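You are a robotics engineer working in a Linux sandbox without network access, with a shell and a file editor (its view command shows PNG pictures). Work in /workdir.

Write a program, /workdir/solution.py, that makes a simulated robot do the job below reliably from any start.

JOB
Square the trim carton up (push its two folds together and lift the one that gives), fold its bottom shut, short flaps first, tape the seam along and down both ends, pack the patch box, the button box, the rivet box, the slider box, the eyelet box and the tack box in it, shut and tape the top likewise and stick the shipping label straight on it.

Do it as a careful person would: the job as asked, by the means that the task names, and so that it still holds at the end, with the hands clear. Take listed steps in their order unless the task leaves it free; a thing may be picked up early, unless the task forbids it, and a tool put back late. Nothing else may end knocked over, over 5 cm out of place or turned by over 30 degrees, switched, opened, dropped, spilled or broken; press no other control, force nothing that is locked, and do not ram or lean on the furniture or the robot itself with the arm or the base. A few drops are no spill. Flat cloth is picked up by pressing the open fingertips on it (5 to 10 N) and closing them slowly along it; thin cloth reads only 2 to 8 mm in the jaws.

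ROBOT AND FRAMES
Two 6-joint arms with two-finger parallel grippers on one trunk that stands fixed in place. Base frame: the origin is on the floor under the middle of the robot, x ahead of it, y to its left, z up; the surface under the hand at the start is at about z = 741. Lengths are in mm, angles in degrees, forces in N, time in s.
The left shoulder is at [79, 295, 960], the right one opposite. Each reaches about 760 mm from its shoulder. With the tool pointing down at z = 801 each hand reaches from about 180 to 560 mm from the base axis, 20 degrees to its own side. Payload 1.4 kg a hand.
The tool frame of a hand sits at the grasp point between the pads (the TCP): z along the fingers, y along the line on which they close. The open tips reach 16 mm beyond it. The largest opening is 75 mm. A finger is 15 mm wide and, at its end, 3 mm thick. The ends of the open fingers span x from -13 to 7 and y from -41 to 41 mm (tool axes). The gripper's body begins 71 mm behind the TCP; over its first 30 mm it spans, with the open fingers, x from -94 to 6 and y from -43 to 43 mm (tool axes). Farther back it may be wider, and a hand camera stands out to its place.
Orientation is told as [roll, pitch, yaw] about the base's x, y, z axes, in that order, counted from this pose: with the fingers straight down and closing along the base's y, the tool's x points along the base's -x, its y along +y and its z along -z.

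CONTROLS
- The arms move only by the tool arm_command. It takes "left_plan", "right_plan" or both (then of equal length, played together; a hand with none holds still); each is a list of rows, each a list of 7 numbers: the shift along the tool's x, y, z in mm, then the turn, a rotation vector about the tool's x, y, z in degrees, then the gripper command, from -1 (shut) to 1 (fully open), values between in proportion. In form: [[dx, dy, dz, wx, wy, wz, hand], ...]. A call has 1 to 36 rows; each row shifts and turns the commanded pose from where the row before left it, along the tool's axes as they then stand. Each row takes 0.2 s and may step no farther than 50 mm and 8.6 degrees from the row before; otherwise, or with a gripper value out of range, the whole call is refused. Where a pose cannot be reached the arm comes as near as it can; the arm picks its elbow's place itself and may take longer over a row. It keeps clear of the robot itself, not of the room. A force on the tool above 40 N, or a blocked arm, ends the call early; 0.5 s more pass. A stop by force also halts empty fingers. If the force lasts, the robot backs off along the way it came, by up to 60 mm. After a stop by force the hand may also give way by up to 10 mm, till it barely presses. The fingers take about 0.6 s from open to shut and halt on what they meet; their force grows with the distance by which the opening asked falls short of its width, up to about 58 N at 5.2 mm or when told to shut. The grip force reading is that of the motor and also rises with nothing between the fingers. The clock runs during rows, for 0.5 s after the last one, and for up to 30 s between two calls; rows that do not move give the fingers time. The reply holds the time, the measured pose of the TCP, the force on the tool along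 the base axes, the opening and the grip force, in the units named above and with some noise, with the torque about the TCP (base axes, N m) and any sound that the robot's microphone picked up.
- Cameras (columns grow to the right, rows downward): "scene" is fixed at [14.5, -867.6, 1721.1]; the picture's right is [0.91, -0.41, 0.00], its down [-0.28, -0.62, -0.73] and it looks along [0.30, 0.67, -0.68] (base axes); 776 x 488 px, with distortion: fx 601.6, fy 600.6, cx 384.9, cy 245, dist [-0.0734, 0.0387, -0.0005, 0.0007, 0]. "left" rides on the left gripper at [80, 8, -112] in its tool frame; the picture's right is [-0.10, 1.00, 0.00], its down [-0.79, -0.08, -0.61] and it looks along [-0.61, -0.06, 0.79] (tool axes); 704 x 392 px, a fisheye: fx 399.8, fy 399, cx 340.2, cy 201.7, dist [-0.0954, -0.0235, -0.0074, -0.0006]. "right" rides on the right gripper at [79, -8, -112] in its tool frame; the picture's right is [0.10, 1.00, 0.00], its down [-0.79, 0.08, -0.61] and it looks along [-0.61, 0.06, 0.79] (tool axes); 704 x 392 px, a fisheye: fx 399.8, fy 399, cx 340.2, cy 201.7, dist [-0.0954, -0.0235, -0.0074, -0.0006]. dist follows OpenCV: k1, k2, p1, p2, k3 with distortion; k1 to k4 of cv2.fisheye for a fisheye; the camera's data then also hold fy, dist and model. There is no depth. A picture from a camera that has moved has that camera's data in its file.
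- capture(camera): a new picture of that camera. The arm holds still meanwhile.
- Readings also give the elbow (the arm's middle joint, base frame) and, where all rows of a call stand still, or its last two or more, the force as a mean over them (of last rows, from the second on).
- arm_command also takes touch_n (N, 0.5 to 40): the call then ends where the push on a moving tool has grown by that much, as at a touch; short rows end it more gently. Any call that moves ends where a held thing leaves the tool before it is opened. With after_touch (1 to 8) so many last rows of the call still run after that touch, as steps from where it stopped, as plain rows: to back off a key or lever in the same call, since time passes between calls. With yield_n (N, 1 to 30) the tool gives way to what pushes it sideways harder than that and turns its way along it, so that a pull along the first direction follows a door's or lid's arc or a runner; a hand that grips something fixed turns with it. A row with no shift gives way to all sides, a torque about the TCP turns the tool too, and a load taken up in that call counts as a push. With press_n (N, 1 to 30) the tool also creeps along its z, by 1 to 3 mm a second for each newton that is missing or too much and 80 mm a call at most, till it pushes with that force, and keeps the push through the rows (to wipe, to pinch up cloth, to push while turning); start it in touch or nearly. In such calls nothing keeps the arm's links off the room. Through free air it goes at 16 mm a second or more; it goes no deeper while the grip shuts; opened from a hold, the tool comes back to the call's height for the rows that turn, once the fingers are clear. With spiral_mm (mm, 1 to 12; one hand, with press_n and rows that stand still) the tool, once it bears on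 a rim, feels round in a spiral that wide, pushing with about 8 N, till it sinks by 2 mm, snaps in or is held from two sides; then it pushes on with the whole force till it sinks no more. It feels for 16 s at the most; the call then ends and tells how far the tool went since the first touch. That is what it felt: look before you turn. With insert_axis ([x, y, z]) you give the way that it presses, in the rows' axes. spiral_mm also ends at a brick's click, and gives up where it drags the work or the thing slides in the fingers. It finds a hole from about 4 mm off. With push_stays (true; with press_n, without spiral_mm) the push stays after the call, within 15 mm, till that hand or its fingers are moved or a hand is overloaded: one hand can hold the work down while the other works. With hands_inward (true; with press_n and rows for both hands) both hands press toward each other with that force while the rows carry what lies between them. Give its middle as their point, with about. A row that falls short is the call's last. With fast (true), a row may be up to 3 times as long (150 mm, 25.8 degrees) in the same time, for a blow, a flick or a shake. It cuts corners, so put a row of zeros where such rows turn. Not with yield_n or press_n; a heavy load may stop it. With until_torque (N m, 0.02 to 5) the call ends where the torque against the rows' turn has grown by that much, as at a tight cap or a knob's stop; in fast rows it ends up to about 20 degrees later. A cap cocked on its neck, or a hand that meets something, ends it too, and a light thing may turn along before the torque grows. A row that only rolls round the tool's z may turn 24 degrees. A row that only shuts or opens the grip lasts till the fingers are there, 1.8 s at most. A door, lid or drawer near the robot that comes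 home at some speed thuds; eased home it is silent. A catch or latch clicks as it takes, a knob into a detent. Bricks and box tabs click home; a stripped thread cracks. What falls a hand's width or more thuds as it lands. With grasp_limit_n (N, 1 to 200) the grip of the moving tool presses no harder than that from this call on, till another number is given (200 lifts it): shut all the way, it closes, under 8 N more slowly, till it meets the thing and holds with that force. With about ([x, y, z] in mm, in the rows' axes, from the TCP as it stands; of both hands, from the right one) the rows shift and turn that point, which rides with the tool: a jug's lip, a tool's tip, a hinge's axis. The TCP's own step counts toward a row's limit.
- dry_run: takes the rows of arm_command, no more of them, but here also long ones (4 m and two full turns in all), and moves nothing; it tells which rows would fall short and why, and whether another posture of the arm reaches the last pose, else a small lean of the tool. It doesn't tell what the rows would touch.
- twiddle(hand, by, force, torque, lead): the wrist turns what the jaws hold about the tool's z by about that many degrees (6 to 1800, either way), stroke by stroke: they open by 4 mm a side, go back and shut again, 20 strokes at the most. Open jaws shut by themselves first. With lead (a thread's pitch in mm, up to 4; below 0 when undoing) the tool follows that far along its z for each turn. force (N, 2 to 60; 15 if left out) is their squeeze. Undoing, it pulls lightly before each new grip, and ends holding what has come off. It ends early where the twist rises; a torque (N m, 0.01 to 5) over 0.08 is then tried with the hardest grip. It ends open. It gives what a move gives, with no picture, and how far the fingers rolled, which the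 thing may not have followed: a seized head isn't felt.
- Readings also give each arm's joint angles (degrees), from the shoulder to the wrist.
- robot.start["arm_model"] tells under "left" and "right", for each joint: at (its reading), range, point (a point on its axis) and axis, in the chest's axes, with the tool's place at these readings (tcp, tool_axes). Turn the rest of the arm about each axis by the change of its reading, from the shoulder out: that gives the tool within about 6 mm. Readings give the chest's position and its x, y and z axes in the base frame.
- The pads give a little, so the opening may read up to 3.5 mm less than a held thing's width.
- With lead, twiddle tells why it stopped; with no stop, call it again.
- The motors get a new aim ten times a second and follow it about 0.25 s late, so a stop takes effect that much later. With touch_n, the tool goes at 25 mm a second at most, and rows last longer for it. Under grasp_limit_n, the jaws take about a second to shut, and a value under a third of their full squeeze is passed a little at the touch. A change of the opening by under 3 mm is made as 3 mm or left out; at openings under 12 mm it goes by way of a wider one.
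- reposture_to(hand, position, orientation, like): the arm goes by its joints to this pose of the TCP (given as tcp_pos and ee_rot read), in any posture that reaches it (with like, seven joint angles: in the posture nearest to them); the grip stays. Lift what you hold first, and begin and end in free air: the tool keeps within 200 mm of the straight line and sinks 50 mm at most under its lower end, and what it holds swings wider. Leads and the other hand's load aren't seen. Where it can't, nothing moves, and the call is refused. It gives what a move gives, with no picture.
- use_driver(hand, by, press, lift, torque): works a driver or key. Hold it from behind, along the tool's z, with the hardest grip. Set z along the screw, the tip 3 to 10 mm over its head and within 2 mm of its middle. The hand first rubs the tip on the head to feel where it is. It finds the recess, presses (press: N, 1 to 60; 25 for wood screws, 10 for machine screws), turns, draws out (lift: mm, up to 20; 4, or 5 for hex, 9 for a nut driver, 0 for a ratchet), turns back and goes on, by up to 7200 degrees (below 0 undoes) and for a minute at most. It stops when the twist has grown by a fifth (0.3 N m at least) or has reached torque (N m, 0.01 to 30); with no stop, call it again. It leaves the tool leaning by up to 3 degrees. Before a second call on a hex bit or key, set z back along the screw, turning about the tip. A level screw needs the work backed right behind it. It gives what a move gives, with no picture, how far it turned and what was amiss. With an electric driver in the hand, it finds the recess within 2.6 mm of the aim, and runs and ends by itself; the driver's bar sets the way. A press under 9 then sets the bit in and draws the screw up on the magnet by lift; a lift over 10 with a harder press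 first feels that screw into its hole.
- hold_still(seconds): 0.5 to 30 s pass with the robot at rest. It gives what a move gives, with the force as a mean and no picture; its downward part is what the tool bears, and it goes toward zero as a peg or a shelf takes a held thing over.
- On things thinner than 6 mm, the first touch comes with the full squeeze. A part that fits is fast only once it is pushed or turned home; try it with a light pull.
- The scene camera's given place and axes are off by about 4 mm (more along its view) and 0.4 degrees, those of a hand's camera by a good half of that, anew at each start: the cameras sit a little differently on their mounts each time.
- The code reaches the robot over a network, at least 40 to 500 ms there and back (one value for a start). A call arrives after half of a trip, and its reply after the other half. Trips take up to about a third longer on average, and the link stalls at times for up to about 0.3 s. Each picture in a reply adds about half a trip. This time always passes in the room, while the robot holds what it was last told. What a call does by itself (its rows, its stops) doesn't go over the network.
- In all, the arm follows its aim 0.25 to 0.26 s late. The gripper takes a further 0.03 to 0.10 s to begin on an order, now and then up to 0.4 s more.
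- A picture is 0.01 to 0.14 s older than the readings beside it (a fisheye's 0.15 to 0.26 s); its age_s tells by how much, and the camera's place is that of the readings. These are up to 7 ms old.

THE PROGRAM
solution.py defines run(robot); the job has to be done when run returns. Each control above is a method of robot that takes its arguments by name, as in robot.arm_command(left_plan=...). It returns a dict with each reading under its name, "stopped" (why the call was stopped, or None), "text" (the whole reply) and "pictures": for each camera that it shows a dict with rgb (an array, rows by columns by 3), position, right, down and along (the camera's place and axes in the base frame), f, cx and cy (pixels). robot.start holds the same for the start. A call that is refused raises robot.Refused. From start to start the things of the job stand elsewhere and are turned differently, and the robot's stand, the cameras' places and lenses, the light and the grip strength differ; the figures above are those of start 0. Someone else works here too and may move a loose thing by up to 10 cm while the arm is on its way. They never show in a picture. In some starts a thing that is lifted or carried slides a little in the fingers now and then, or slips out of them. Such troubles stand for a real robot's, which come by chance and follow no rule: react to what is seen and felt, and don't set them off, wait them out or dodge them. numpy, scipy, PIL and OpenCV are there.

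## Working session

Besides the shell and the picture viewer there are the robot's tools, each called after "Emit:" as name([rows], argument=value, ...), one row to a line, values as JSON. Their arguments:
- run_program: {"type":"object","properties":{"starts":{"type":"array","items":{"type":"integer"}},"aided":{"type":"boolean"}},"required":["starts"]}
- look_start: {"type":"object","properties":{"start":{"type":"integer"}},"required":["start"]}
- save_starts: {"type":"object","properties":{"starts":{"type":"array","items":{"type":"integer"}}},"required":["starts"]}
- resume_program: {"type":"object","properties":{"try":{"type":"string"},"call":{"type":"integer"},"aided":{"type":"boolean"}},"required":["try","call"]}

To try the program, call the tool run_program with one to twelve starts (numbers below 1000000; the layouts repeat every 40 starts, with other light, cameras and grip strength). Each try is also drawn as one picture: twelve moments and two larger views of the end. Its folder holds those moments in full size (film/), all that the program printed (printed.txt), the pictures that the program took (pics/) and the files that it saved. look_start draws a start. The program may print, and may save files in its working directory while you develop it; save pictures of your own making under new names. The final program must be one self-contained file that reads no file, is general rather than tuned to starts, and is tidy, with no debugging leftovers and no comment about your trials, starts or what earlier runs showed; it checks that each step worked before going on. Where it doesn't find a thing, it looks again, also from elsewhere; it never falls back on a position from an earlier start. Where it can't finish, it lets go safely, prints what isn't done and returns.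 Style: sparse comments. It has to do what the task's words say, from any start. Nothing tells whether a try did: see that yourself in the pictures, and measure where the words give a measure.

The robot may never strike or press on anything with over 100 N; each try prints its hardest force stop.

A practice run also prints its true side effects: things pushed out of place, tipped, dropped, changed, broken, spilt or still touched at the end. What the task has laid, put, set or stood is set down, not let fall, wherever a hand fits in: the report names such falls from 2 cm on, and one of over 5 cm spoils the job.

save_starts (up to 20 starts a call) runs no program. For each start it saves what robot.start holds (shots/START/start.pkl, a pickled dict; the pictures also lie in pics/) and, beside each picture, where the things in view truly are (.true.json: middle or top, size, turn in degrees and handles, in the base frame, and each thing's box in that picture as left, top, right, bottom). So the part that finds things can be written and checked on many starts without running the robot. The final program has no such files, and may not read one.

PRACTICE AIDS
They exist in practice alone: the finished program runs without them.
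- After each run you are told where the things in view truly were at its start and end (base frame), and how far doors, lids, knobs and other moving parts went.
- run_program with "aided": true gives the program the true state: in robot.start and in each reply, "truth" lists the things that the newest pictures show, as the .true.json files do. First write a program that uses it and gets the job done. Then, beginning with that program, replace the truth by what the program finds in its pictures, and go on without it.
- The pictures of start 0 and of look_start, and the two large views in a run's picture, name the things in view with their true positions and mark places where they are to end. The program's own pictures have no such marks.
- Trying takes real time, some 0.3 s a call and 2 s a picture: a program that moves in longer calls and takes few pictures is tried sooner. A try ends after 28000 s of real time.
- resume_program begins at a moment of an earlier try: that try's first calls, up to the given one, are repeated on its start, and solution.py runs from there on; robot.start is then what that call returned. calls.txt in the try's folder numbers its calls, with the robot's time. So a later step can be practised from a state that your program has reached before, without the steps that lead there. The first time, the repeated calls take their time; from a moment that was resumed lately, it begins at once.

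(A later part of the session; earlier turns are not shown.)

View /workdir/tmp/m.png

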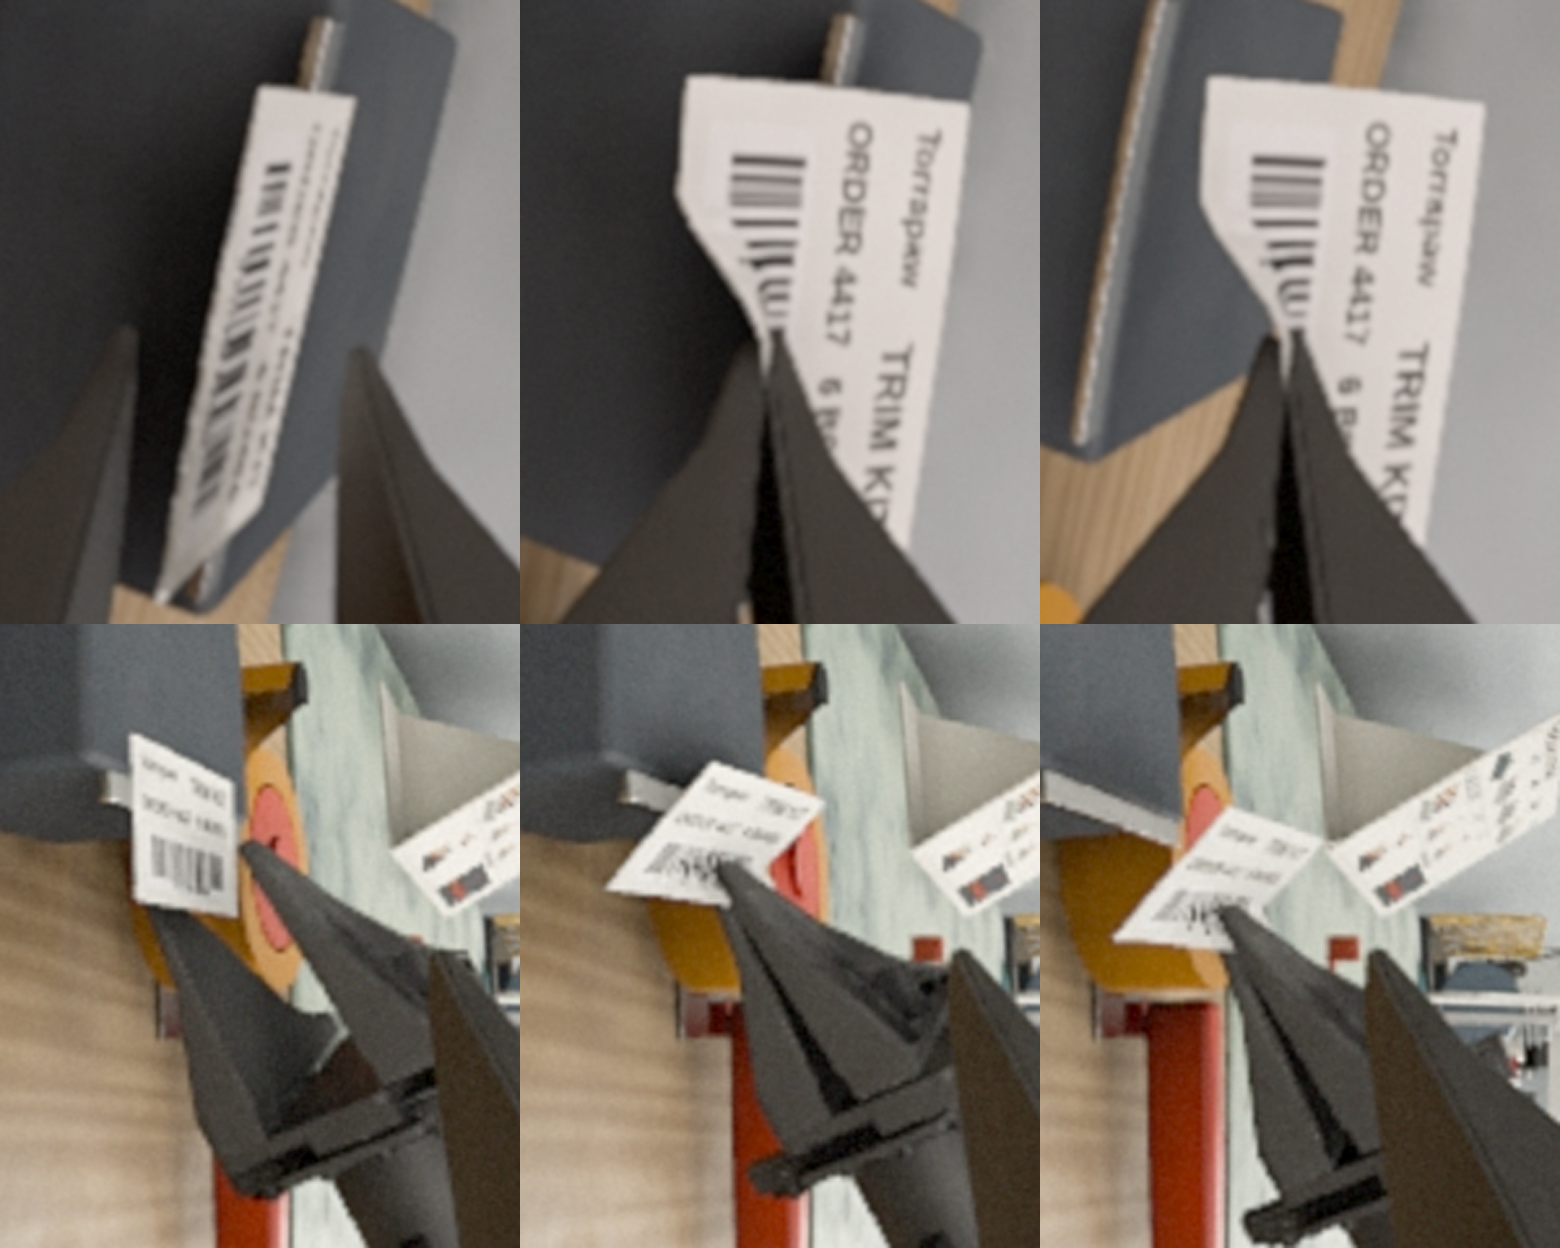

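```bash
cd /workdir; python3 - <<'E'
s=open('t3.py').read()
i=s.index('    tl(job, "around")')
s=s[:i]+'''    for w in (22, 16, 12, 8, 4):
        a.jaws("right", opening(w))
        tl(job, "w%d" % w)
    a.jaws("right", SHUT)
    tl(job, "shut")
    a.go(right=out(15, 30), step=6)
    tl(job, "off")
    a.go(right=a.cmd["right"], rows=30)
    tl(job, "wait", ("right",))
'''
open('t3.py','w').write(s)
E
python3 mk.py t3.py 060_start7 s0 | head -3
```

```text
resume 060_start7 30
mock ok, 30 s (cpu 0)
! #34 guard:finger/cam=56
```

Emit:
resume_program(try="060_start7", call=30, aided=true)

```text
start 7: the program ran to its end; ended at 91 s after 28 calls; force stops 0; side effects: tc label is still touched; picture: runs/072_start7/film.png
truly, at the start (base frame, mm): trim carton middle [406.0, -35.0, 743.0], turned -93.0 degrees; patch box middle [633.0, 15.0, 759.0], turned -124.0 degrees; trim carton inside top [361.0, -33.0, 829.0], turned -93.0 degrees; button box middle [359.0, 185.0, 757.0], turned 148.0 degrees; rivet box middle [633.0, 206.0, 755.0], turned -108.0 degrees; slider box middle [594.0, 301.0, 755.0], turned -48.0 degrees; eyelet box middle [635.0, -131.0, 754.0], turned 81.0 degrees; tack box middle [361.0, 346.0, 754.0], turned 72.0 degrees; shipping label middle [516.0, -414.0, 815.0], turned -85.0 degrees; trim carton front bottom flap middle [312.0, -30.0, 743.0], turned to 0.0 degrees (shut 90.0, open 0.0); trim carton left bottom flap middle [318.0, 5.0, 750.0], turned to 0.0 degrees (shut 90.0, open 0.0); trim carton left wall middle [408.0, 1.0, 750.0], turned to 2.0 degrees (shut 90.0, open 0.0); trim carton back bottom flap middle [305.0, -200.0, 753.0], turned to 0.0 degrees (shut 90.0, open 0.0); trim carton back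 wall middle [398.0, -204.0, 753.0], turned to 178.0 degrees (shut 90.0, open 0.0); trim carton right bottom flap middle [307.0, -235.0, 746.0], turned to -0.0 degrees (shut 90.0, open 0.0); trim carton right wall middle [397.0, -240.0, 746.0], turned to 2.0 degrees (shut 90.0, open 0.0)
truly, at the end (base frame, mm): patch box middle [633.0, 15.0, 759.0], turned -124.0 degrees; button box middle [359.0, 185.0, 757.0], turned 148.0 degrees; rivet box middle [633.0, 206.0, 755.0], turned -108.0 degrees; slider box middle [594.0, 301.0, 755.0], turned -48.0 degrees; eyelet box middle [635.0, -131.0, 754.0], turned 81.0 degrees; tack box middle [361.0, 346.0, 754.0], turned 72.0 degrees; shipping label middle [501.0, -413.0, 838.0], turned -83.0 degrees; label feeder middle [577.0, -408.0, 777.0], turned -85.0 degrees; trim carton right top flap middle [487.0, -243.0, 746.0], turned to -0.0 degrees (shut 90.0, open 0.0); trim carton right wall middle [397.0, -240.0, 746.0], turned to 2.0 degrees (shut 90.0, open 0.0); trim carton back top flap middle [492.0, -208.0, 753.0], turned to 0.0 degrees (shut 90.0, open 0.0); trim carton back wall middle [398.0, -204.0, 753.0], turned to 178.0 degrees (shut 90.0, open 0.0); red tape gun middle [503.0, -584.0, 769.0], turned 5.0 degrees; trim carton right bottom flap middle [307.0, -235.0, 746.0], turned to -0.0 degrees (shut 90.0, open 0.0); trim carton back bottom flap middle [305.0, -200.0, 753.0], turned to 0.0 degrees (shut 90.0, open 0.0); trim carton front top flap middle [500.0, -39.0, 743.0], turned to 0.0 degrees (shut 90.0, open 0.0)
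truly, parts that move: trim carton front bottom flap turns from 90 (shut) to 0 (open) degrees: 0 at the start, 0 to 0 on the way, 0 at the end; trim carton left bottom flap turns from 90 (shut) to 0 (open) degrees: 0 at the start, 0 to 0 on the way, 0 at the end; trim carton left wall turns from 90 (shut) to 0 (open) degrees: 2 at the start, 2 to 2 on the way, 2 at the end; trim carton back bottom flap turns from 90 (shut) to 0 (open) degrees: 0 at the start, 0 to 0 on the way, 0 at the end; trim carton back wall turns from 90 (shut) to 0 (open) degrees: 178 at the start, 178 to 178 on the way, 178 at the end; trim carton right bottom flap turns from 90 (shut) to 0 (open) degrees: -0 at the start, -0 to -0 on the way, -0 at the end; trim carton right wall turns from 90 (shut) to 0 (open) degrees: 2 at the start, 2 to 2 on the way, 2 at the end; trim carton right top flap turns from 90 (shut) to 0 (open) degrees: -0 at the start, -0 to -0 on the way, -0 at the end
```

```bash
cd /workdir; cat runs/072_start7/log.txt;  python3 - <<'E'
import cv2,numpy as np,glob
fs=sorted(glob.glob('runs/072_start7/pics/*.png'))[1:15]
ims=[]
for f in fs[0::2]+fs[1::2]:
    c=(270,20,430,260) if 'right' in f else (290,10,450,250)
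    i=cv2.imread(f)[c[1]:c[3],c[0]:c[2]]; i=(255*(i/255.)**.7).astype(np.uint8); ims.append(cv2.resize(i,None,fx=1.6,fy=1.6,interpolation=cv2.INTER_CUBIC))
cv2.imwrite('tmp/m.png',np.vstack([np.hstack(ims[:7]),np.hstack(ims[7:])]))
E
```

```text
#38 w22 {'centre': [516.0, -414.0, 815.0], 'size': [76.0, 44.0, 0.0], 'yaw': -85.0, 'tilt': 0, 'foot_top_z': [815.0, 816.0]} 507,-421,814 22.2
#41 w16 {'centre': [516.0, -414.0, 815.0], 'size': [76.0, 44.0, 0.0], 'yaw': -85.0, 'tilt': 0, 'foot_top_z': [815.0, 816.0]} 508,-420,814 16.4
#44 w12 {'centre': [516.0, -414.0, 817.0], 'size': [76.0, 44.0, 0.0], 'yaw': -85.0, 'tilt': 0, 'foot_top_z': [815.0, 819.0]} 508,-420,814 12.5
#47 w8 {'centre': [516.0, -414.0, 818.0], 'size': [76.0, 44.0, 0.0], 'yaw': -85.0, 'tilt': 0, 'foot_top_z': [815.0, 821.0]} 509,-421,815 8.6
#50 w4 {'centre': [516.0, -414.0, 820.0], 'size': [76.0, 44.0, 0.0], 'yaw': -85.0, 'tilt': 0, 'foot_top_z': [815.0, 824.0]} 509,-421,815 3.1
#53 shut {'centre': [516.0, -413.0, 819.0], 'size': [76.0, 44.0, 0.0], 'yaw': -83.0, 'tilt': 9, 'foot_top_z': [812.0, 825.0]} 509,-421,814 0.4
#56 off {'centre': [501.0, -413.0, 838.0], 'size': [76.0, 44.0, 0.0], 'yaw': -83.0, 'tilt': 21, 'foot_top_z': [826.0, 851.0]} 494,-420,841 0.4
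#58 wait {'centre': [501.0, -413.0, 838.0], 'size': [76.0, 44.0, 0.0], 'yaw': -83.0, 'tilt': 22, 'foot_top_z': [826.0, 851.0]} 494,-420,840 0.4
```

View /workdir/tmp/m.png

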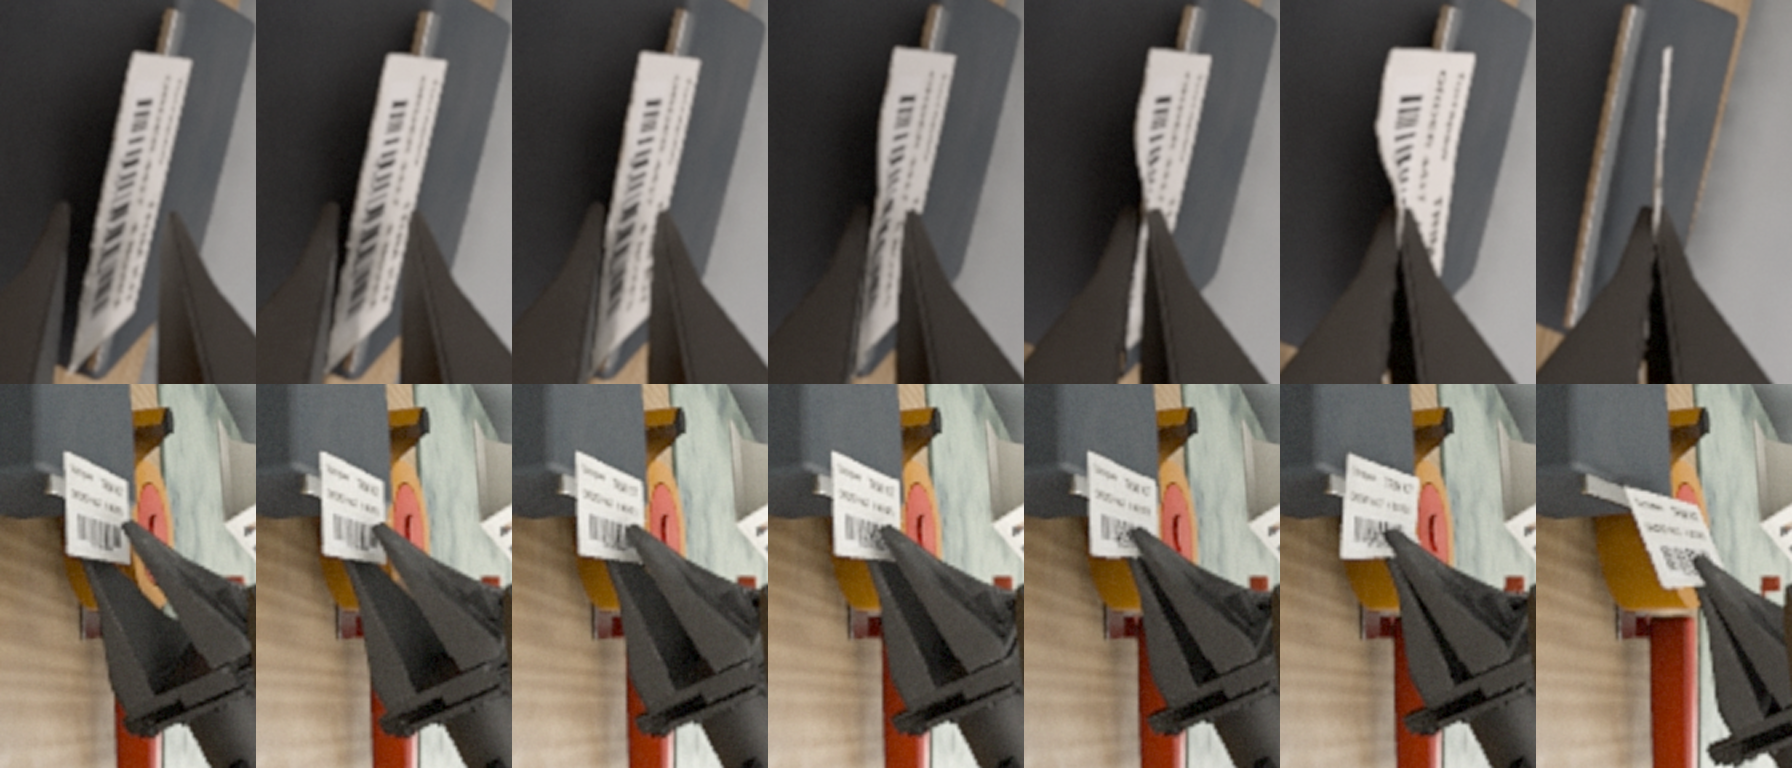

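```bash
cd /workdir; ls tmp/*.png | head -60; ls tmp | grep -i leaf
```

```text
tmp/a.png
tmp/b.png
tmp/c.png
tmp/card.png
tmp/film.png
tmp/guns.png
tmp/m.png
tmp/m0.png
tmp/m1.png
tmp/m2.png
tmp/m3.png
tmp/m4.png
```

View /workdir/tmp/card.png

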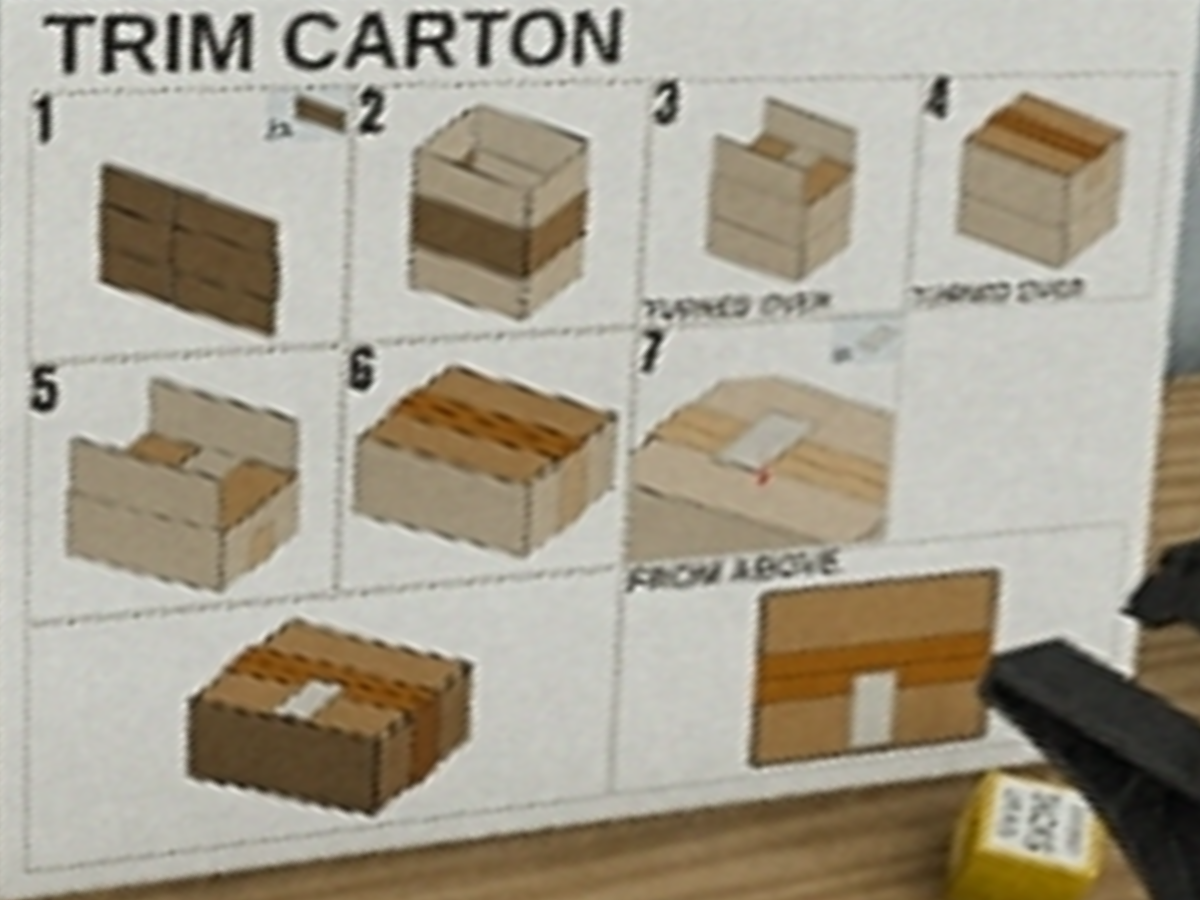

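```bash
cd /workdir; cat > t3.py <<'E'
def tl(job, text, cams=("left",)):
    for c in cams: job.arms.picture(c)
    t = REC.cur.get("shipping label"); print("#%d" % REC.n, text, t and [t[k] for k in ("centre", "yaw", "tilt", "foot_top_z")], I(job.arms.point("right", TIP)), job.arms.width("right"), I(job.arms.force("right", TIP)))
def peek(a, at, eyes):
    for eye in eyes:
        q = next((q for q in (a.gaze("left", eye, at, spin) for spin in (0, 30, -30, 60, -60, 90, -90)) if q is not None and a.clearance({"left": q, "right": a.aim("right")}, ["left"]) > 35), None)
        if q is not None: a.travel(left=q, still=2); return
def run(robot):
    job = mkjob(robot); a = job.arms
    c, R = job.label
    a.room["feeder"] = [block(V(*c[:2], TABLE + 36) - R[:, 0] * 61, (55, 55, 36), R)]
    g = raised(label_grip(job.label, 15, 25, 1), -1)
    out = lambda d, up=0: (g[0] + R[:, 0] * d + EZ * up, g[1])
    a.travel(right=out(50), grip=opening(30), still=2)
    a.reach("right", out(25), 3)
    a.reach("right", g, 2)
    a.jaws("right", opening(14))
    a.jaws("right", SHUT, grasp_limit_n=5)
    a.jaws("right", SHUT, grasp_limit_n=200)
    tl(job, "shut", ("right",))
    a.go(right=[out(6, 14), out(30, 50)], step=6)
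    tl(job, "off", ("right",))
    L = V(440, -215, 755), rz(190)
    def at(up, pitch=35, backoff=0):
        p, H = label_grip(L, 15, pitch, 1)
        return p + EZ * up + L[1][:, 0] * backoff, H
    a.travel(right=at(50, 35, -6))
    peek(a, L[0], (V(460, -50, 850), V(440, -30, 880), V(450, 0, 900)))
    a.reach("right", at(26, 35, -6), 3); tl(job, "over", ("left", "right"))
    a.reach("right", at(14, 35, -3), 1); tl(job, "touch")
    a.go(right=a.bend("right", at(3), -EZ * 3, TIP), step=4); tl(job, "down")
    a.go(right=(*at(6), opening(6)), rows=4); tl(job, "open")
    a.go(right=at(7, 35, 12), step=3); tl(job, "back12")
    a.go(right=at(10, 35, 30), step=4); tl(job, "back30")
    a.go(right=at(40, 35, 45), step=10); tl(job, "away", ("left", "right"))
E
V=1 python3 mk.py t3.py 060_start7 s0 | cut -c1-150
```

```text
resume 060_start7 30
mock ok, 33 s (cpu 0)
#38 shut [[516.0, -414.0, 815.0], -85.0, 0, [815.0, 816.0]] 508,-419,814 21.8 1,1,-1
#40 off [[516.0, -414.0, 815.0], -85.0, 0, [815.0, 816.0]] 479,-420,860 21.8 -2,-1,1
#46 over [[516.0, -414.0, 815.0], -85.0, 0, [815.0, 816.0]] 438,-220,781 21.8 2,2,-2
#48 touch [[516.0, -414.0, 815.0], -85.0, 0, [815.0, 816.0]] 435,-218,769 21.8 0,0,0
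#50 down [[516.0, -414.0, 815.0], -85.0, 0, [815.0, 816.0]] 434,-219,761 21.8 -1,-1,0
#52 open [[516.0, -414.0, 815.0], -85.0, 0, [815.0, 816.0]] 433,-219,760 6 -2,-1,2
#54 back12 [[516.0, -414.0, 815.0], -85.0, 0, [815.0, 816.0]] 419,-221,758 6 -2,-1,2
#56 back30 [[516.0, -414.0, 815.0], -85.0, 0, [815.0, 816.0]] 401,-224,761 6 -2,-2,2
#59 away [[516.0, -414.0, 815.0], -85.0, 0, [815.0, 816.0]] 388,-227,793 6 -2,-2,2
```

Emit:
resume_program(try="060_start7", call=30, aided=true)

```text
start 7: the program ran to its end; ended at 96 s after 32 calls; force stops 0; side effects: tc label is still touched; picture: runs/073_start7/film.png
truly, at the start (base frame, mm): trim carton middle [406.0, -35.0, 743.0], turned -93.0 degrees; patch box middle [633.0, 15.0, 759.0], turned -124.0 degrees; trim carton inside top [361.0, -33.0, 829.0], turned -93.0 degrees; button box middle [359.0, 185.0, 757.0], turned 148.0 degrees; rivet box middle [633.0, 206.0, 755.0], turned -108.0 degrees; slider box middle [594.0, 301.0, 755.0], turned -48.0 degrees; eyelet box middle [635.0, -131.0, 754.0], turned 81.0 degrees; tack box middle [361.0, 346.0, 754.0], turned 72.0 degrees; shipping label middle [516.0, -414.0, 815.0], turned -85.0 degrees; trim carton front bottom flap middle [312.0, -30.0, 743.0], turned to 0.0 degrees (shut 90.0, open 0.0); trim carton left bottom flap middle [318.0, 5.0, 750.0], turned to 0.0 degrees (shut 90.0, open 0.0); trim carton left wall middle [408.0, 1.0, 750.0], turned to 2.0 degrees (shut 90.0, open 0.0); trim carton back bottom flap middle [305.0, -200.0, 753.0], turned to 0.0 degrees (shut 90.0, open 0.0); trim carton back wall middle [398.0, -204.0, 753.0], turned to 178.0 degrees (shut 90.0, open 0.0); trim carton right bottom flap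 middle [307.0, -235.0, 746.0], turned to -0.0 degrees (shut 90.0, open 0.0); trim carton right wall middle [397.0, -240.0, 746.0], turned to 2.0 degrees (shut 90.0, open 0.0)
truly, at the end (base frame, mm): trim carton middle [405.0, -34.0, 743.0], turned -92.0 degrees; patch box middle [633.0, 15.0, 759.0], turned -124.0 degrees; trim carton inside top [361.0, -33.0, 829.0], turned -92.0 degrees; button box middle [359.0, 185.0, 757.0], turned 148.0 degrees; rivet box middle [633.0, 206.0, 755.0], turned -108.0 degrees; eyelet box middle [635.0, -131.0, 754.0], turned 81.0 degrees; tack box middle [361.0, 346.0, 754.0], turned 72.0 degrees; shipping label middle [392.0, -223.0, 786.0], turned -76.0 degrees; trim carton right wall middle [398.0, -240.0, 746.0], turned to 2.0 degrees (shut 90.0, open 0.0); trim carton back wall middle [399.0, -204.0, 753.0], turned to 178.0 degrees (shut 90.0, open 0.0); trim carton right bottom flap middle [308.0, -236.0, 746.0], turned to 0.0 degrees (shut 90.0, open 0.0); trim carton back bottom flap middle [306.0, -201.0, 753.0], turned to 0.0 degrees (shut 90.0, open 0.0); trim carton right top flap middle [488.0, -242.0, 746.0], turned to 0.0 degrees (shut 90.0, open 0.0); trim carton back top flap middle [493.0, -207.0, 753.0], turned to 0.0 degrees (shut 90.0, open 0.0); trim carton front top flap middle [499.0, -38.0, 743.0], turned to 0.0 degrees (shut 90.0, open 0.0); trim carton left wall middle [406.0, 1.0, 750.0], turned to 2.0 degrees (shut 90.0, open 0.0)
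truly, parts that move: trim carton front bottom flap turns from 90 (shut) to 0 (open) degrees: 0 at the start, 0 to 0 on the way, 0 at the end; trim carton left bottom flap turns from 90 (shut) to 0 (open) degrees: 0 at the start, 0 to 0 on the way, 0 at the end; trim carton left wall turns from 90 (shut) to 0 (open) degrees: 2 at the start, 2 to 2 on the way, 2 at the end; trim carton back bottom flap turns from 90 (shut) to 0 (open) degrees: 0 at the start, 0 to 0 on the way, 0 at the end; trim carton back wall turns from 90 (shut) to 0 (open) degrees: 178 at the start, 178 to 178 on the way, 178 at the end; trim carton right bottom flap turns from 90 (shut) to 0 (open) degrees: -0 at the start, -0 to -0 on the way, 0 at the end; trim carton right wall turns from 90 (shut) to 0 (open) degrees: 2 at the start, 2 to 2 on the way, 2 at the end; trim carton right top flap turns from 90 (shut) to 0 (open) degrees: -0 at the start, -0 to -0 on the way, 0 at the end
```

```bash
cd /workdir; cat runs/073_start7/log.txt; cat > tmp/z.py <<'E'
import cv2,numpy as np,glob,sys
fs=sorted(glob.glob('/workdir/runs/%s*/pics/*.png'%sys.argv[1]))
fs=[fs[i] for i in eval(sys.argv[2])]; cols=int(sys.argv[3]); sc=float(sys.argv[4]); c=eval(sys.argv[5])
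ims=[]
for f in fs:
    i=cv2.imread(f)[c[1]:c[3],c[0]:c[2]]; i=(255*(i/255.)**.7).astype(np.uint8); i=cv2.resize(i,None,fx=sc,fy=sc,interpolation=cv2.INTER_CUBIC); cv2.putText(i,f.split('/')[-1][:-4],(4,14),0,0.45,(0,255,255),1); ims.append(i)
while len(ims)%cols: ims.append(ims[0]*0)
cv2.imwrite('/workdir/tmp/m.png',np.vstack([np.hstack(ims[k:k+cols]) for k in range(0,len(ims),cols)]))
E
python3 tmp/z.py 073 "range(1,12)" 6 1.5 "(260,0,460,240)"
```

```text
#40 shut [[517.0, -413.0, 822.0], -82.0, 13, [815.0, 830.0]] 512,-420,818 0.4 1,1,-2
#42 off [[484.0, -417.0, 857.0], -82.0, 24, [844.0, 870.0]] 480,-424,860 0.4 -1,0,1
#49 over [[444.0, -213.0, 777.0], -76.0, 34, [759.0, 795.0]] 439,-220,782 0.4 0,0,-1
#51 touch [[440.0, -212.0, 767.0], -76.0, 35, [754.0, 780.0]] 433,-220,768 0.4 0,0,0
#53 down [[438.0, -213.0, 762.0], -76.0, 17, [753.0, 772.0]] 431,-221,759 0.4 0,0,-3
#55 open [[436.0, -213.0, 761.0], -80.0, 11, [753.0, 769.0]] 430,-220,759 6.6 0,0,0
#57 back12 [[426.0, -215.0, 762.0], -79.0, 10, [754.0, 770.0]] 421,-221,760 7.0 -2,-2,2
#59 back30 [[407.0, -218.0, 762.0], -79.0, 10, [754.0, 770.0]] 401,-225,760 7.0 -2,-2,3
#62 away [[392.0, -223.0, 786.0], -76.0, 34, [769.0, 804.0]] 389,-228,794 7.0 -2,-1,2
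```

View /workdir/tmp/m.png

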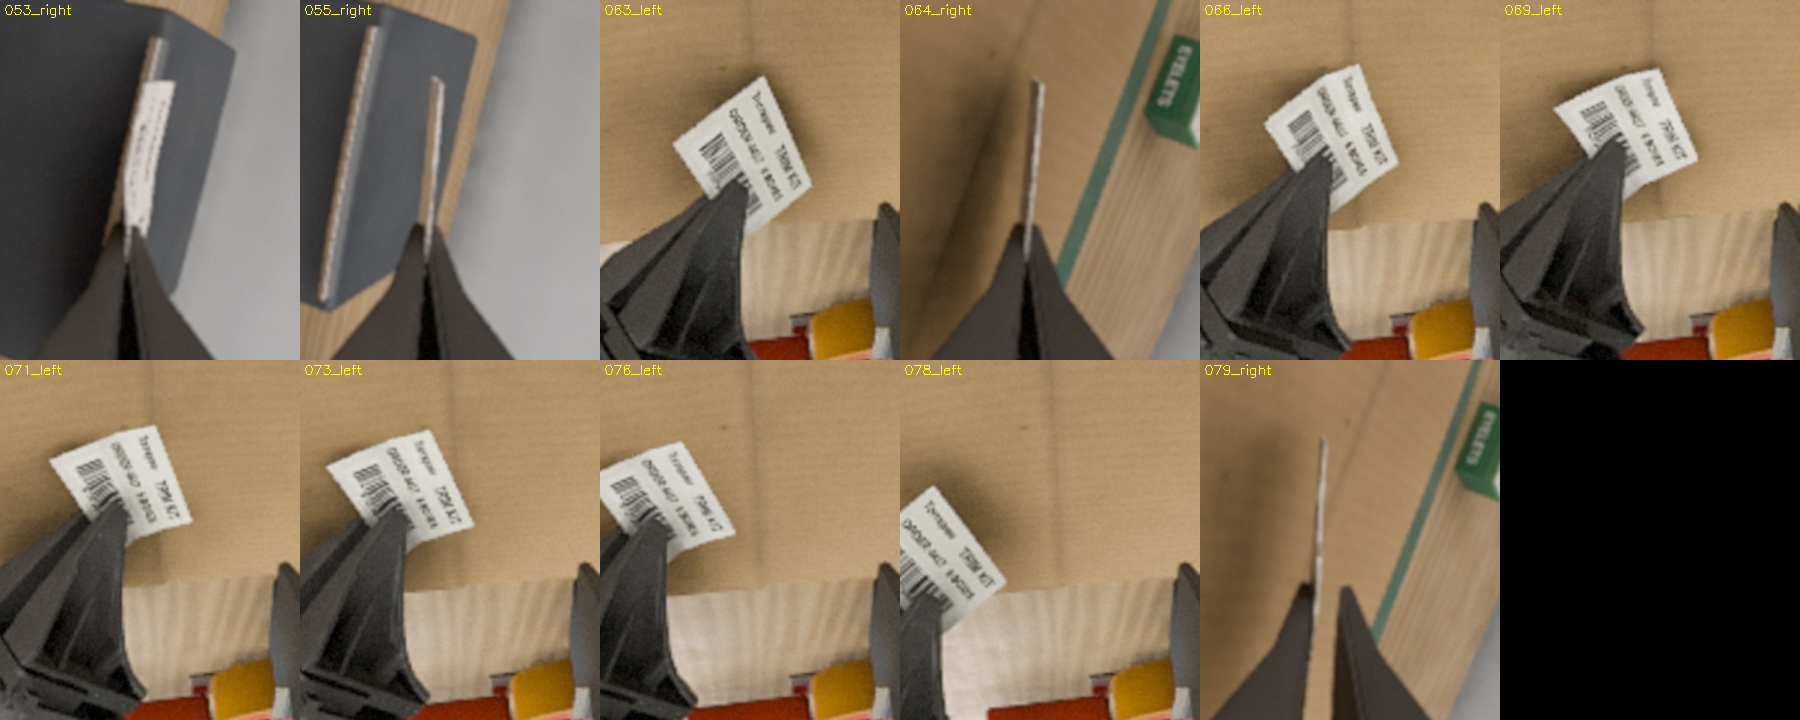

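```bash
cd /workdir; python3 - <<'E'
s=open('t3.py').read()
i=s.index('    L = V(440')
s=s[:i]+'''    L = V(410, -70, 753), rz(255)
    def at(up, pitch=35, backoff=0):
        p, H = label_grip(L, 10, pitch, 1)
        return p + EZ * up + L[1][:, 0] * backoff, H
    def finger(u, v, up, force=0, lean=35):
        H = axes(-EZ * cos(lean) + L[1][:, 0] * sin(lean), L[1][:, 1])
        tip = V(-3, 0, 16)
        return a.bend("left", (L[0] + L[1] @ V(u, v, up + 2) - H @ tip, H, SHUT), -EZ * force, tip)
    a.travel(right=at(50, 35, -6))
    a.reach("right", at(26, 35, -6), 3)
    a.go(right=[at(14, 35, -3), a.bend("right", at(3), -EZ * 3, TIP)], step=4); tl(job, "down", ("right",))
    a.travel(left=back(finger(-14, 0, 0), 70), grip=SHUT)
    a.reach("left", finger(-14, 0, 14), 2); tl(job, "left over", ("left", "right"))
    a.go(left=[finger(-14, 0, 0, 6)] * 3, step=4); tl(job, "left down", ("left", "right")); print(I(a.point("left", TIP)), I(a.force("left", TIP)))
    a.go(right=(*at(6), opening(6)), rows=4); tl(job, "open")
    a.go(right=at(7, 35, 12), step=3); tl(job, "back12")
    a.go(right=at(10, 35, 30), step=4); tl(job, "back30")
    a.go(right=at(40, 35, 60), step=10); tl(job, "away", ("left", "right"))
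    a.go(left=finger(-14, 0, 20), step=8); tl(job, "left up", ("left", "right"))
'''
open('t3.py','w').write(s)
E
V=1 python3 mk.py t3.py 060_start7 s0 | cut -c1-150
```

```text
resume 060_start7 30
after call 44 Traceback (most recent call last):
  File "/workdir/mk.py", line 88, in <module>
    m = Mock(); M["run"](m); print("mock ok, %.0f s (cpu %.0f)" % (m.t, time.time() - t0))
  File "/built.py", line 1615, in run
    a.travel(left=back(finger(-14, 0, 0), 70), grip=SHUT)
  File "/built.py", line 1611, in finger
    return a.bend("left", (L[0] + L[1] @ V(u, v, up + 2) - H @ tip, H, SHUT), -EZ * force, tip)
  File "/workdir/mk.py", line 21, in bend
    out = _bend(self, s, pose, force, point); q = self.solve(s, *out[:2])
  File "/built.py", line 353, in bend
    raise Failed("a pose is out of reach")
Failed: a pose is out of reach

#38 shut [[516.0, -414.0, 815.0], -85.0, 0, [815.0, 816.0]] 508,-419,814 21.8 1,1,-1
#40 off [[516.0, -414.0, 815.0], -85.0, 0, [815.0, 816.0]] 479,-420,860 21.8 -2,-1,1
#44 down [[516.0, -414.0, 815.0], -85.0, 0, [815.0, 816.0]] 411,-77,759 21.8 0,-1,0
```

```bash
cd /workdir; sed -i 's/L\[1\]\[:, 0\] \* sin(lean), L\[1\]\[:, 1\])/L[1][:, 0] * sin(lean), -L[1][:, 0] + L[1][:, 1] * 0.3)/' t3.py; V=1 python3 mk.py t3.py 060_start7 s0 | cut -c1-150
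```

```text
resume 060_start7 30
mock ok, 37 s (cpu 0)
#38 shut [[516.0, -414.0, 815.0], -85.0, 0, [815.0, 816.0]] 508,-419,814 21.8 1,1,-1
#40 off [[516.0, -414.0, 815.0], -85.0, 0, [815.0, 816.0]] 479,-420,860 21.8 -2,-1,1
#44 down [[516.0, -414.0, 815.0], -85.0, 0, [815.0, 816.0]] 411,-77,759 21.8 0,-1,0
! #46 guard:finger/finger=18
#48 left over [[516.0, -414.0, 815.0], -85.0, 0, [815.0, 816.0]] 411,-77,759 21.8 0,-1,0
! #49 finger/finger=13 guard:finger/finger=13
#51 left down [[516.0, -414.0, 815.0], -85.0, 0, [815.0, 816.0]] 411,-77,759 21.8 0,-1,0
414,-59,761 0,0,-2
! #52 finger/finger=11 guard:finger/finger=11
#53 open [[516.0, -414.0, 815.0], -85.0, 0, [815.0, 816.0]] 410,-77,759 6 0,-1,1
! #54 finger/finger=13 guard:finger/finger=13
#55 back12 [[516.0, -414.0, 815.0], -85.0, 0, [815.0, 816.0]] 406,-89,757 6 0,-1,1
! #56 guard:finger/finger=26
#57 back30 [[516.0, -414.0, 815.0], -85.0, 0, [815.0, 816.0]] 401,-107,759 6 0,-1,1
! #58 guard:finger/finger=44
#60 away [[516.0, -414.0, 815.0], -85.0, 0, [815.0, 816.0]] 394,-136,789 6 0,-1,1
#63 left up [[516.0, -414.0, 815.0], -85.0, 0, [815.0, 816.0]] 394,-136,789 6 0,-1,1
```

Emit:
resume_program(try="060_start7", call=30, aided=true)

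```text
start 7: the program ran to its end; ended at 106 s after 37 calls; force stops 0; side effects: tc label is still touched; picture: runs/074_start7/film.png
truly, at the start (base frame, mm): trim carton middle [406.0, -35.0, 743.0], turned -93.0 degrees; patch box middle [633.0, 15.0, 759.0], turned -124.0 degrees; trim carton inside top [361.0, -33.0, 829.0], turned -93.0 degrees; button box middle [359.0, 185.0, 757.0], turned 148.0 degrees; rivet box middle [633.0, 206.0, 755.0], turned -108.0 degrees; slider box middle [594.0, 301.0, 755.0], turned -48.0 degrees; eyelet box middle [635.0, -131.0, 754.0], turned 81.0 degrees; tack box middle [361.0, 346.0, 754.0], turned 72.0 degrees; shipping label middle [516.0, -414.0, 815.0], turned -85.0 degrees; trim carton front bottom flap middle [312.0, -30.0, 743.0], turned to 0.0 degrees (shut 90.0, open 0.0); trim carton left bottom flap middle [318.0, 5.0, 750.0], turned to 0.0 degrees (shut 90.0, open 0.0); trim carton left wall middle [408.0, 1.0, 750.0], turned to 2.0 degrees (shut 90.0, open 0.0); trim carton back bottom flap middle [305.0, -200.0, 753.0], turned to 0.0 degrees (shut 90.0, open 0.0); trim carton back wall middle [398.0, -204.0, 753.0], turned to 178.0 degrees (shut 90.0, open 0.0); trim carton right bottom flap middle [307.0, -235.0, 746.0], turned to -0.0 degrees (shut 90.0, open 0.0); trim carton right wall middle [397.0, -240.0, 746.0], turned to 2.0 degrees (shut 90.0, open 0.0)
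truly, at the end (base frame, mm): patch box middle [633.0, 15.0, 759.0], turned -124.0 degrees; trim carton inside top [362.0, -33.0, 829.0], turned -93.0 degrees; button box middle [359.0, 185.0, 757.0], turned 148.0 degrees; rivet box middle [633.0, 206.0, 755.0], turned -108.0 degrees; slider box middle [594.0, 301.0, 755.0], turned -48.0 degrees; eyelet box middle [635.0, -131.0, 754.0], turned 81.0 degrees; tack box middle [361.0, 346.0, 754.0], turned 72.0 degrees; shipping label middle [393.0, -131.0, 780.0], turned -18.0 degrees; trim carton left wall middle [408.0, 0.0, 750.0], turned to 2.0 degrees (shut 90.0, open 0.0); trim carton back wall middle [399.0, -204.0, 753.0], turned to 178.0 degrees (shut 90.0, open 0.0); trim carton left top flap middle [498.0, -4.0, 750.0], turned to 0.0 degrees (shut 90.0, open 0.0); trim carton right wall middle [397.0, -240.0, 746.0], turned to 2.0 degrees (shut 90.0, open 0.0); trim carton back bottom flap middle [305.0, -200.0, 753.0], turned to 0.0 degrees (shut 90.0, open 0.0); trim carton front bottom flap middle [312.0, -30.0, 743.0], turned to 0.0 degrees (shut 90.0, open 0.0); trim carton left bottom flap middle [318.0, 4.0, 750.0], turned to 0.0 degrees (shut 90.0, open 0.0); trim carton back top flap middle [492.0, -209.0, 753.0], turned to 0.0 degrees (shut 90.0, open 0.0)
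truly, parts that move: trim carton front bottom flap turns from 90 (shut) to 0 (open) degrees: 0 at the start, 0 to 0 on the way, 0 at the end; trim carton left bottom flap turns from 90 (shut) to 0 (open) degrees: 0 at the start, 0 to 0 on the way, 0 at the end; trim carton left wall turns from 90 (shut) to 0 (open) degrees: 2 at the start, 2 to 2 on the way, 2 at the end; trim carton back bottom flap turns from 90 (shut) to 0 (open) degrees: 0 at the start, 0 to 0 on the way, 0 at the end; trim carton back wall turns from 90 (shut) to 0 (open) degrees: 178 at the start, 178 to 178 on the way, 178 at the end; trim carton right bottom flap turns from 90 (shut) to 0 (open) degrees: -0 at the start, -0 to -0 on the way, -0 at the end; trim carton right wall turns from 90 (shut) to 0 (open) degrees: 2 at the start, 2 to 2 on the way, 2 at the end; trim carton right top flap turns from 90 (shut) to 0 (open) degrees: -0 at the start, -0 to -0 on the way, -0 at the end
```

```bash
cd /workdir; cat runs/074_start7/log.txt; python3 tmp/z.py 074 "range(3,15)" 6 1.5 "(250,0,450,260)"
```

```text
#40 shut [[516.0, -413.0, 818.0], -83.0, 16, [809.0, 827.0]] 509,-420,814 0.4 2,1,-1
#42 off [[487.0, -416.0, 862.0], -83.0, 9, [854.0, 871.0]] 480,-423,860 0.4 -2,0,1
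#47 down [[408.0, -68.0, 762.0], -17.0, 9, [753.0, 771.0]] 411,-80,758 0.4 0,1,-3
#52 left over [[408.0, -68.0, 762.0], -17.0, 9, [753.0, 771.0]] 411,-80,758 0.4 0,1,-3
#55 left down [[408.0, -68.0, 762.0], -17.0, 9, [753.0, 771.0]] 411,-80,758 0.4 0,1,-3
408,-51,755 1,-1,-7
#57 open [[408.0, -68.0, 761.0], -19.0, 12, [753.0, 770.0]] 411,-79,760 6.6 0,0,0
#59 back12 [[407.0, -77.0, 762.0], -19.0, 11, [753.0, 770.0]] 410,-87,760 6.6 -1,-2,0
#61 back30 [[400.0, -97.0, 762.0], -19.0, 11, [754.0, 770.0]] 403,-106,760 6.6 0,-1,1
#64 away [[393.0, -131.0, 780.0], -18.0, 37, [761.0, 799.0]] 395,-137,789 6.6 0,-1,1
#67 left up [[393.0, -131.0, 780.0], -18.0, 37, [761.0, 799.0]] 395,-137,789 6.6 0,-1,1
```

View /workdir/tmp/m.png

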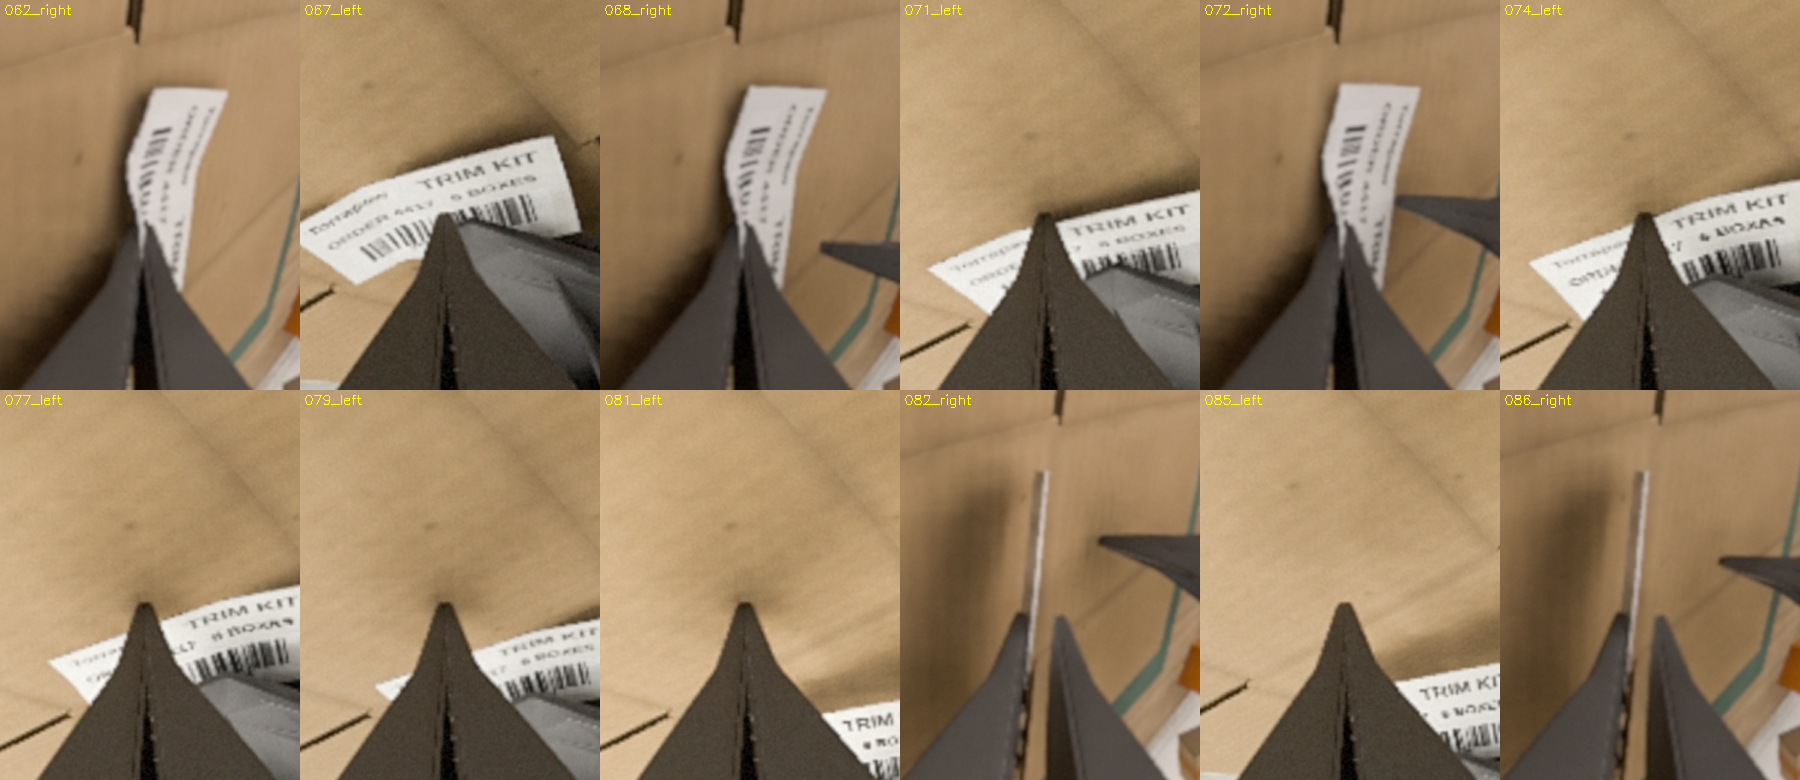

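```bash
cd /workdir; python3 - <<'E'
s=open('t3.py').read()
s=s.replace("tip = V(-3, 0, 16)","tip = V(7, 0, 16)").replace("finger(-14","finger(-9").replace("v, up + 2)","v, up)")
s=s.replace("    a.travel(left=back(finger","    L = (a.point('right', TIP) - L[1] @ V(9, 3, 0)) * V(1, 1, 0) + EZ * 753, L[1]\n    a.travel(left=back(finger")
s+='''    for v in (-25, 25):
      for u in (-10, 12):
        a.go(left=[finger(u, v, 14), finger(u, v, 0, 6), finger(u, v, 0, 6), finger(u, v, 18)], step=8); tl(job, "dab %d %d" % (u, v), ("right",))
    a.go(left=[finger(12, 0, 14), finger(12, 0, 0, 6), finger(12, 0, 0, 6), finger(-20, 0, 40)], step=8); tl(job, "dab", ("left", "right"))
'''
open('t3.py','w').write(s)
E
V=1 python3 mk.py t3.py 060_start7 s0 | head -3
```

```text
resume 060_start7 30
mock ok, 52 s (cpu 1)
#38 shut [[516.0, -414.0, 815.0], -85.0, 0, [815.0, 816.0]] 508,-419,814 21.8 1,1,-1
```

Emit:
resume_program(try="060_start7", call=30, aided=true)

```text
start 7: the program ran to its end; ended at 131 s after 47 calls; force stops 0; side effects: none; picture: runs/075_start7/film.png
truly, at the start (base frame, mm): trim carton middle [406.0, -35.0, 743.0], turned -93.0 degrees; patch box middle [633.0, 15.0, 759.0], turned -124.0 degrees; trim carton inside top [361.0, -33.0, 829.0], turned -93.0 degrees; button box middle [359.0, 185.0, 757.0], turned 148.0 degrees; rivet box middle [633.0, 206.0, 755.0], turned -108.0 degrees; slider box middle [594.0, 301.0, 755.0], turned -48.0 degrees; eyelet box middle [635.0, -131.0, 754.0], turned 81.0 degrees; tack box middle [361.0, 346.0, 754.0], turned 72.0 degrees; shipping label middle [516.0, -414.0, 815.0], turned -85.0 degrees; trim carton front bottom flap middle [312.0, -30.0, 743.0], turned to 0.0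 degrees (shut 90.0, open 0.0); trim carton left bottom flap middle [318.0, 5.0, 750.0], turned to 0.0 degrees (shut 90.0, open 0.0); trim carton left wall middle [408.0, 1.0, 750.0], turned to 2.0 degrees (shut 90.0, open 0.0); trim carton back bottom flap middle [305.0, -200.0, 753.0], turned to 0.0 degrees (shut 90.0, open 0.0); trim carton back wall middle [398.0, -204.0, 753.0], turned to 178.0 degrees (shut 90.0, open 0.0); trim carton right bottom flap middle [307.0, -235.0, 746.0], turned to -0.0 degrees (shut 90.0, open 0.0); trim carton right wall middle [397.0, -240.0, 746.0], turned to 2.0 degrees (shut 90.0, open 0.0)
truly, at the end (base frame, mm): patch box middle [633.0, 15.0, 759.0], turned -124.0 degrees; trim carton inside top [361.0, -33.0, 829.0], turned -93.0 degrees; button box middle [359.0, 185.0, 757.0], turned 148.0 degrees; rivet box middle [633.0, 206.0, 755.0], turned -108.0 degrees; slider box middle [594.0, 301.0, 755.0], turned -48.0 degrees; eyelet box middle [635.0, -131.0, 754.0], turned 81.0 degrees; tack box middle [361.0, 346.0, 754.0], turned 72.0 degrees; shipping label middle [408.0, -70.0, 754.0], turned -16.0 degrees; trim carton left wall middle [407.0, 1.0, 750.0], turned to 2.0 degrees (shut 90.0, open 0.0); trim carton back wall middle [398.0, -204.0, 753.0], turned to 178.0 degrees (shut 90.0, open 0.0); trim carton right wall middle [397.0, -240.0, 746.0], turned to 2.0 degrees (shut 90.0, open 0.0); trim carton back bottom flap middle [305.0, -200.0, 753.0], turned to 0.0 degrees (shut 90.0, open 0.0); trim carton front top flap middle [500.0, -39.0, 743.0], turned to 0.0 degrees (shut 90.0, open 0.0); trim carton front bottom flap middle [312.0, -30.0, 743.0], turned to 0.0 degrees (shut 90.0, open 0.0); trim carton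 left top flap middle [497.0, -3.0, 750.0], turned to 0.0 degrees (shut 90.0, open 0.0); trim carton left bottom flap middle [318.0, 5.0, 750.0], turned to 0.0 degrees (shut 90.0, open 0.0)
truly, parts that move: trim carton front bottom flap turns from 90 (shut) to 0 (open) degrees: 0 at the start, 0 to 0 on the way, 0 at the end; trim carton left bottom flap turns from 90 (shut) to 0 (open) degrees: 0 at the start, 0 to 0 on the way, 0 at the end; trim carton left wall turns from 90 (shut) to 0 (open) degrees: 2 at the start, 2 to 2 on the way, 2 at the end; trim carton back bottom flap turns from 90 (shut) to 0 (open) degrees: 0 at the start, 0 to 0 on the way, 0 at the end; trim carton back wall turns from 90 (shut) to 0 (open) degrees: 178 at the start, 178 to 178 on the way, 178 at the end; trim carton right bottom flap turns from 90 (shut) to 0 (open) degrees: -0 at the start, -0 to -0 on the way, -0 at the end; trim carton right wall turns from 90 (shut) to 0 (open) degrees: 2 at the start, 2 to 2 on the way, 2 at the end; trim carton right top flap turns from 90 (shut) to 0 (open) degrees: -0 at the start, -0 to -0 on the way, -0 at the end
```

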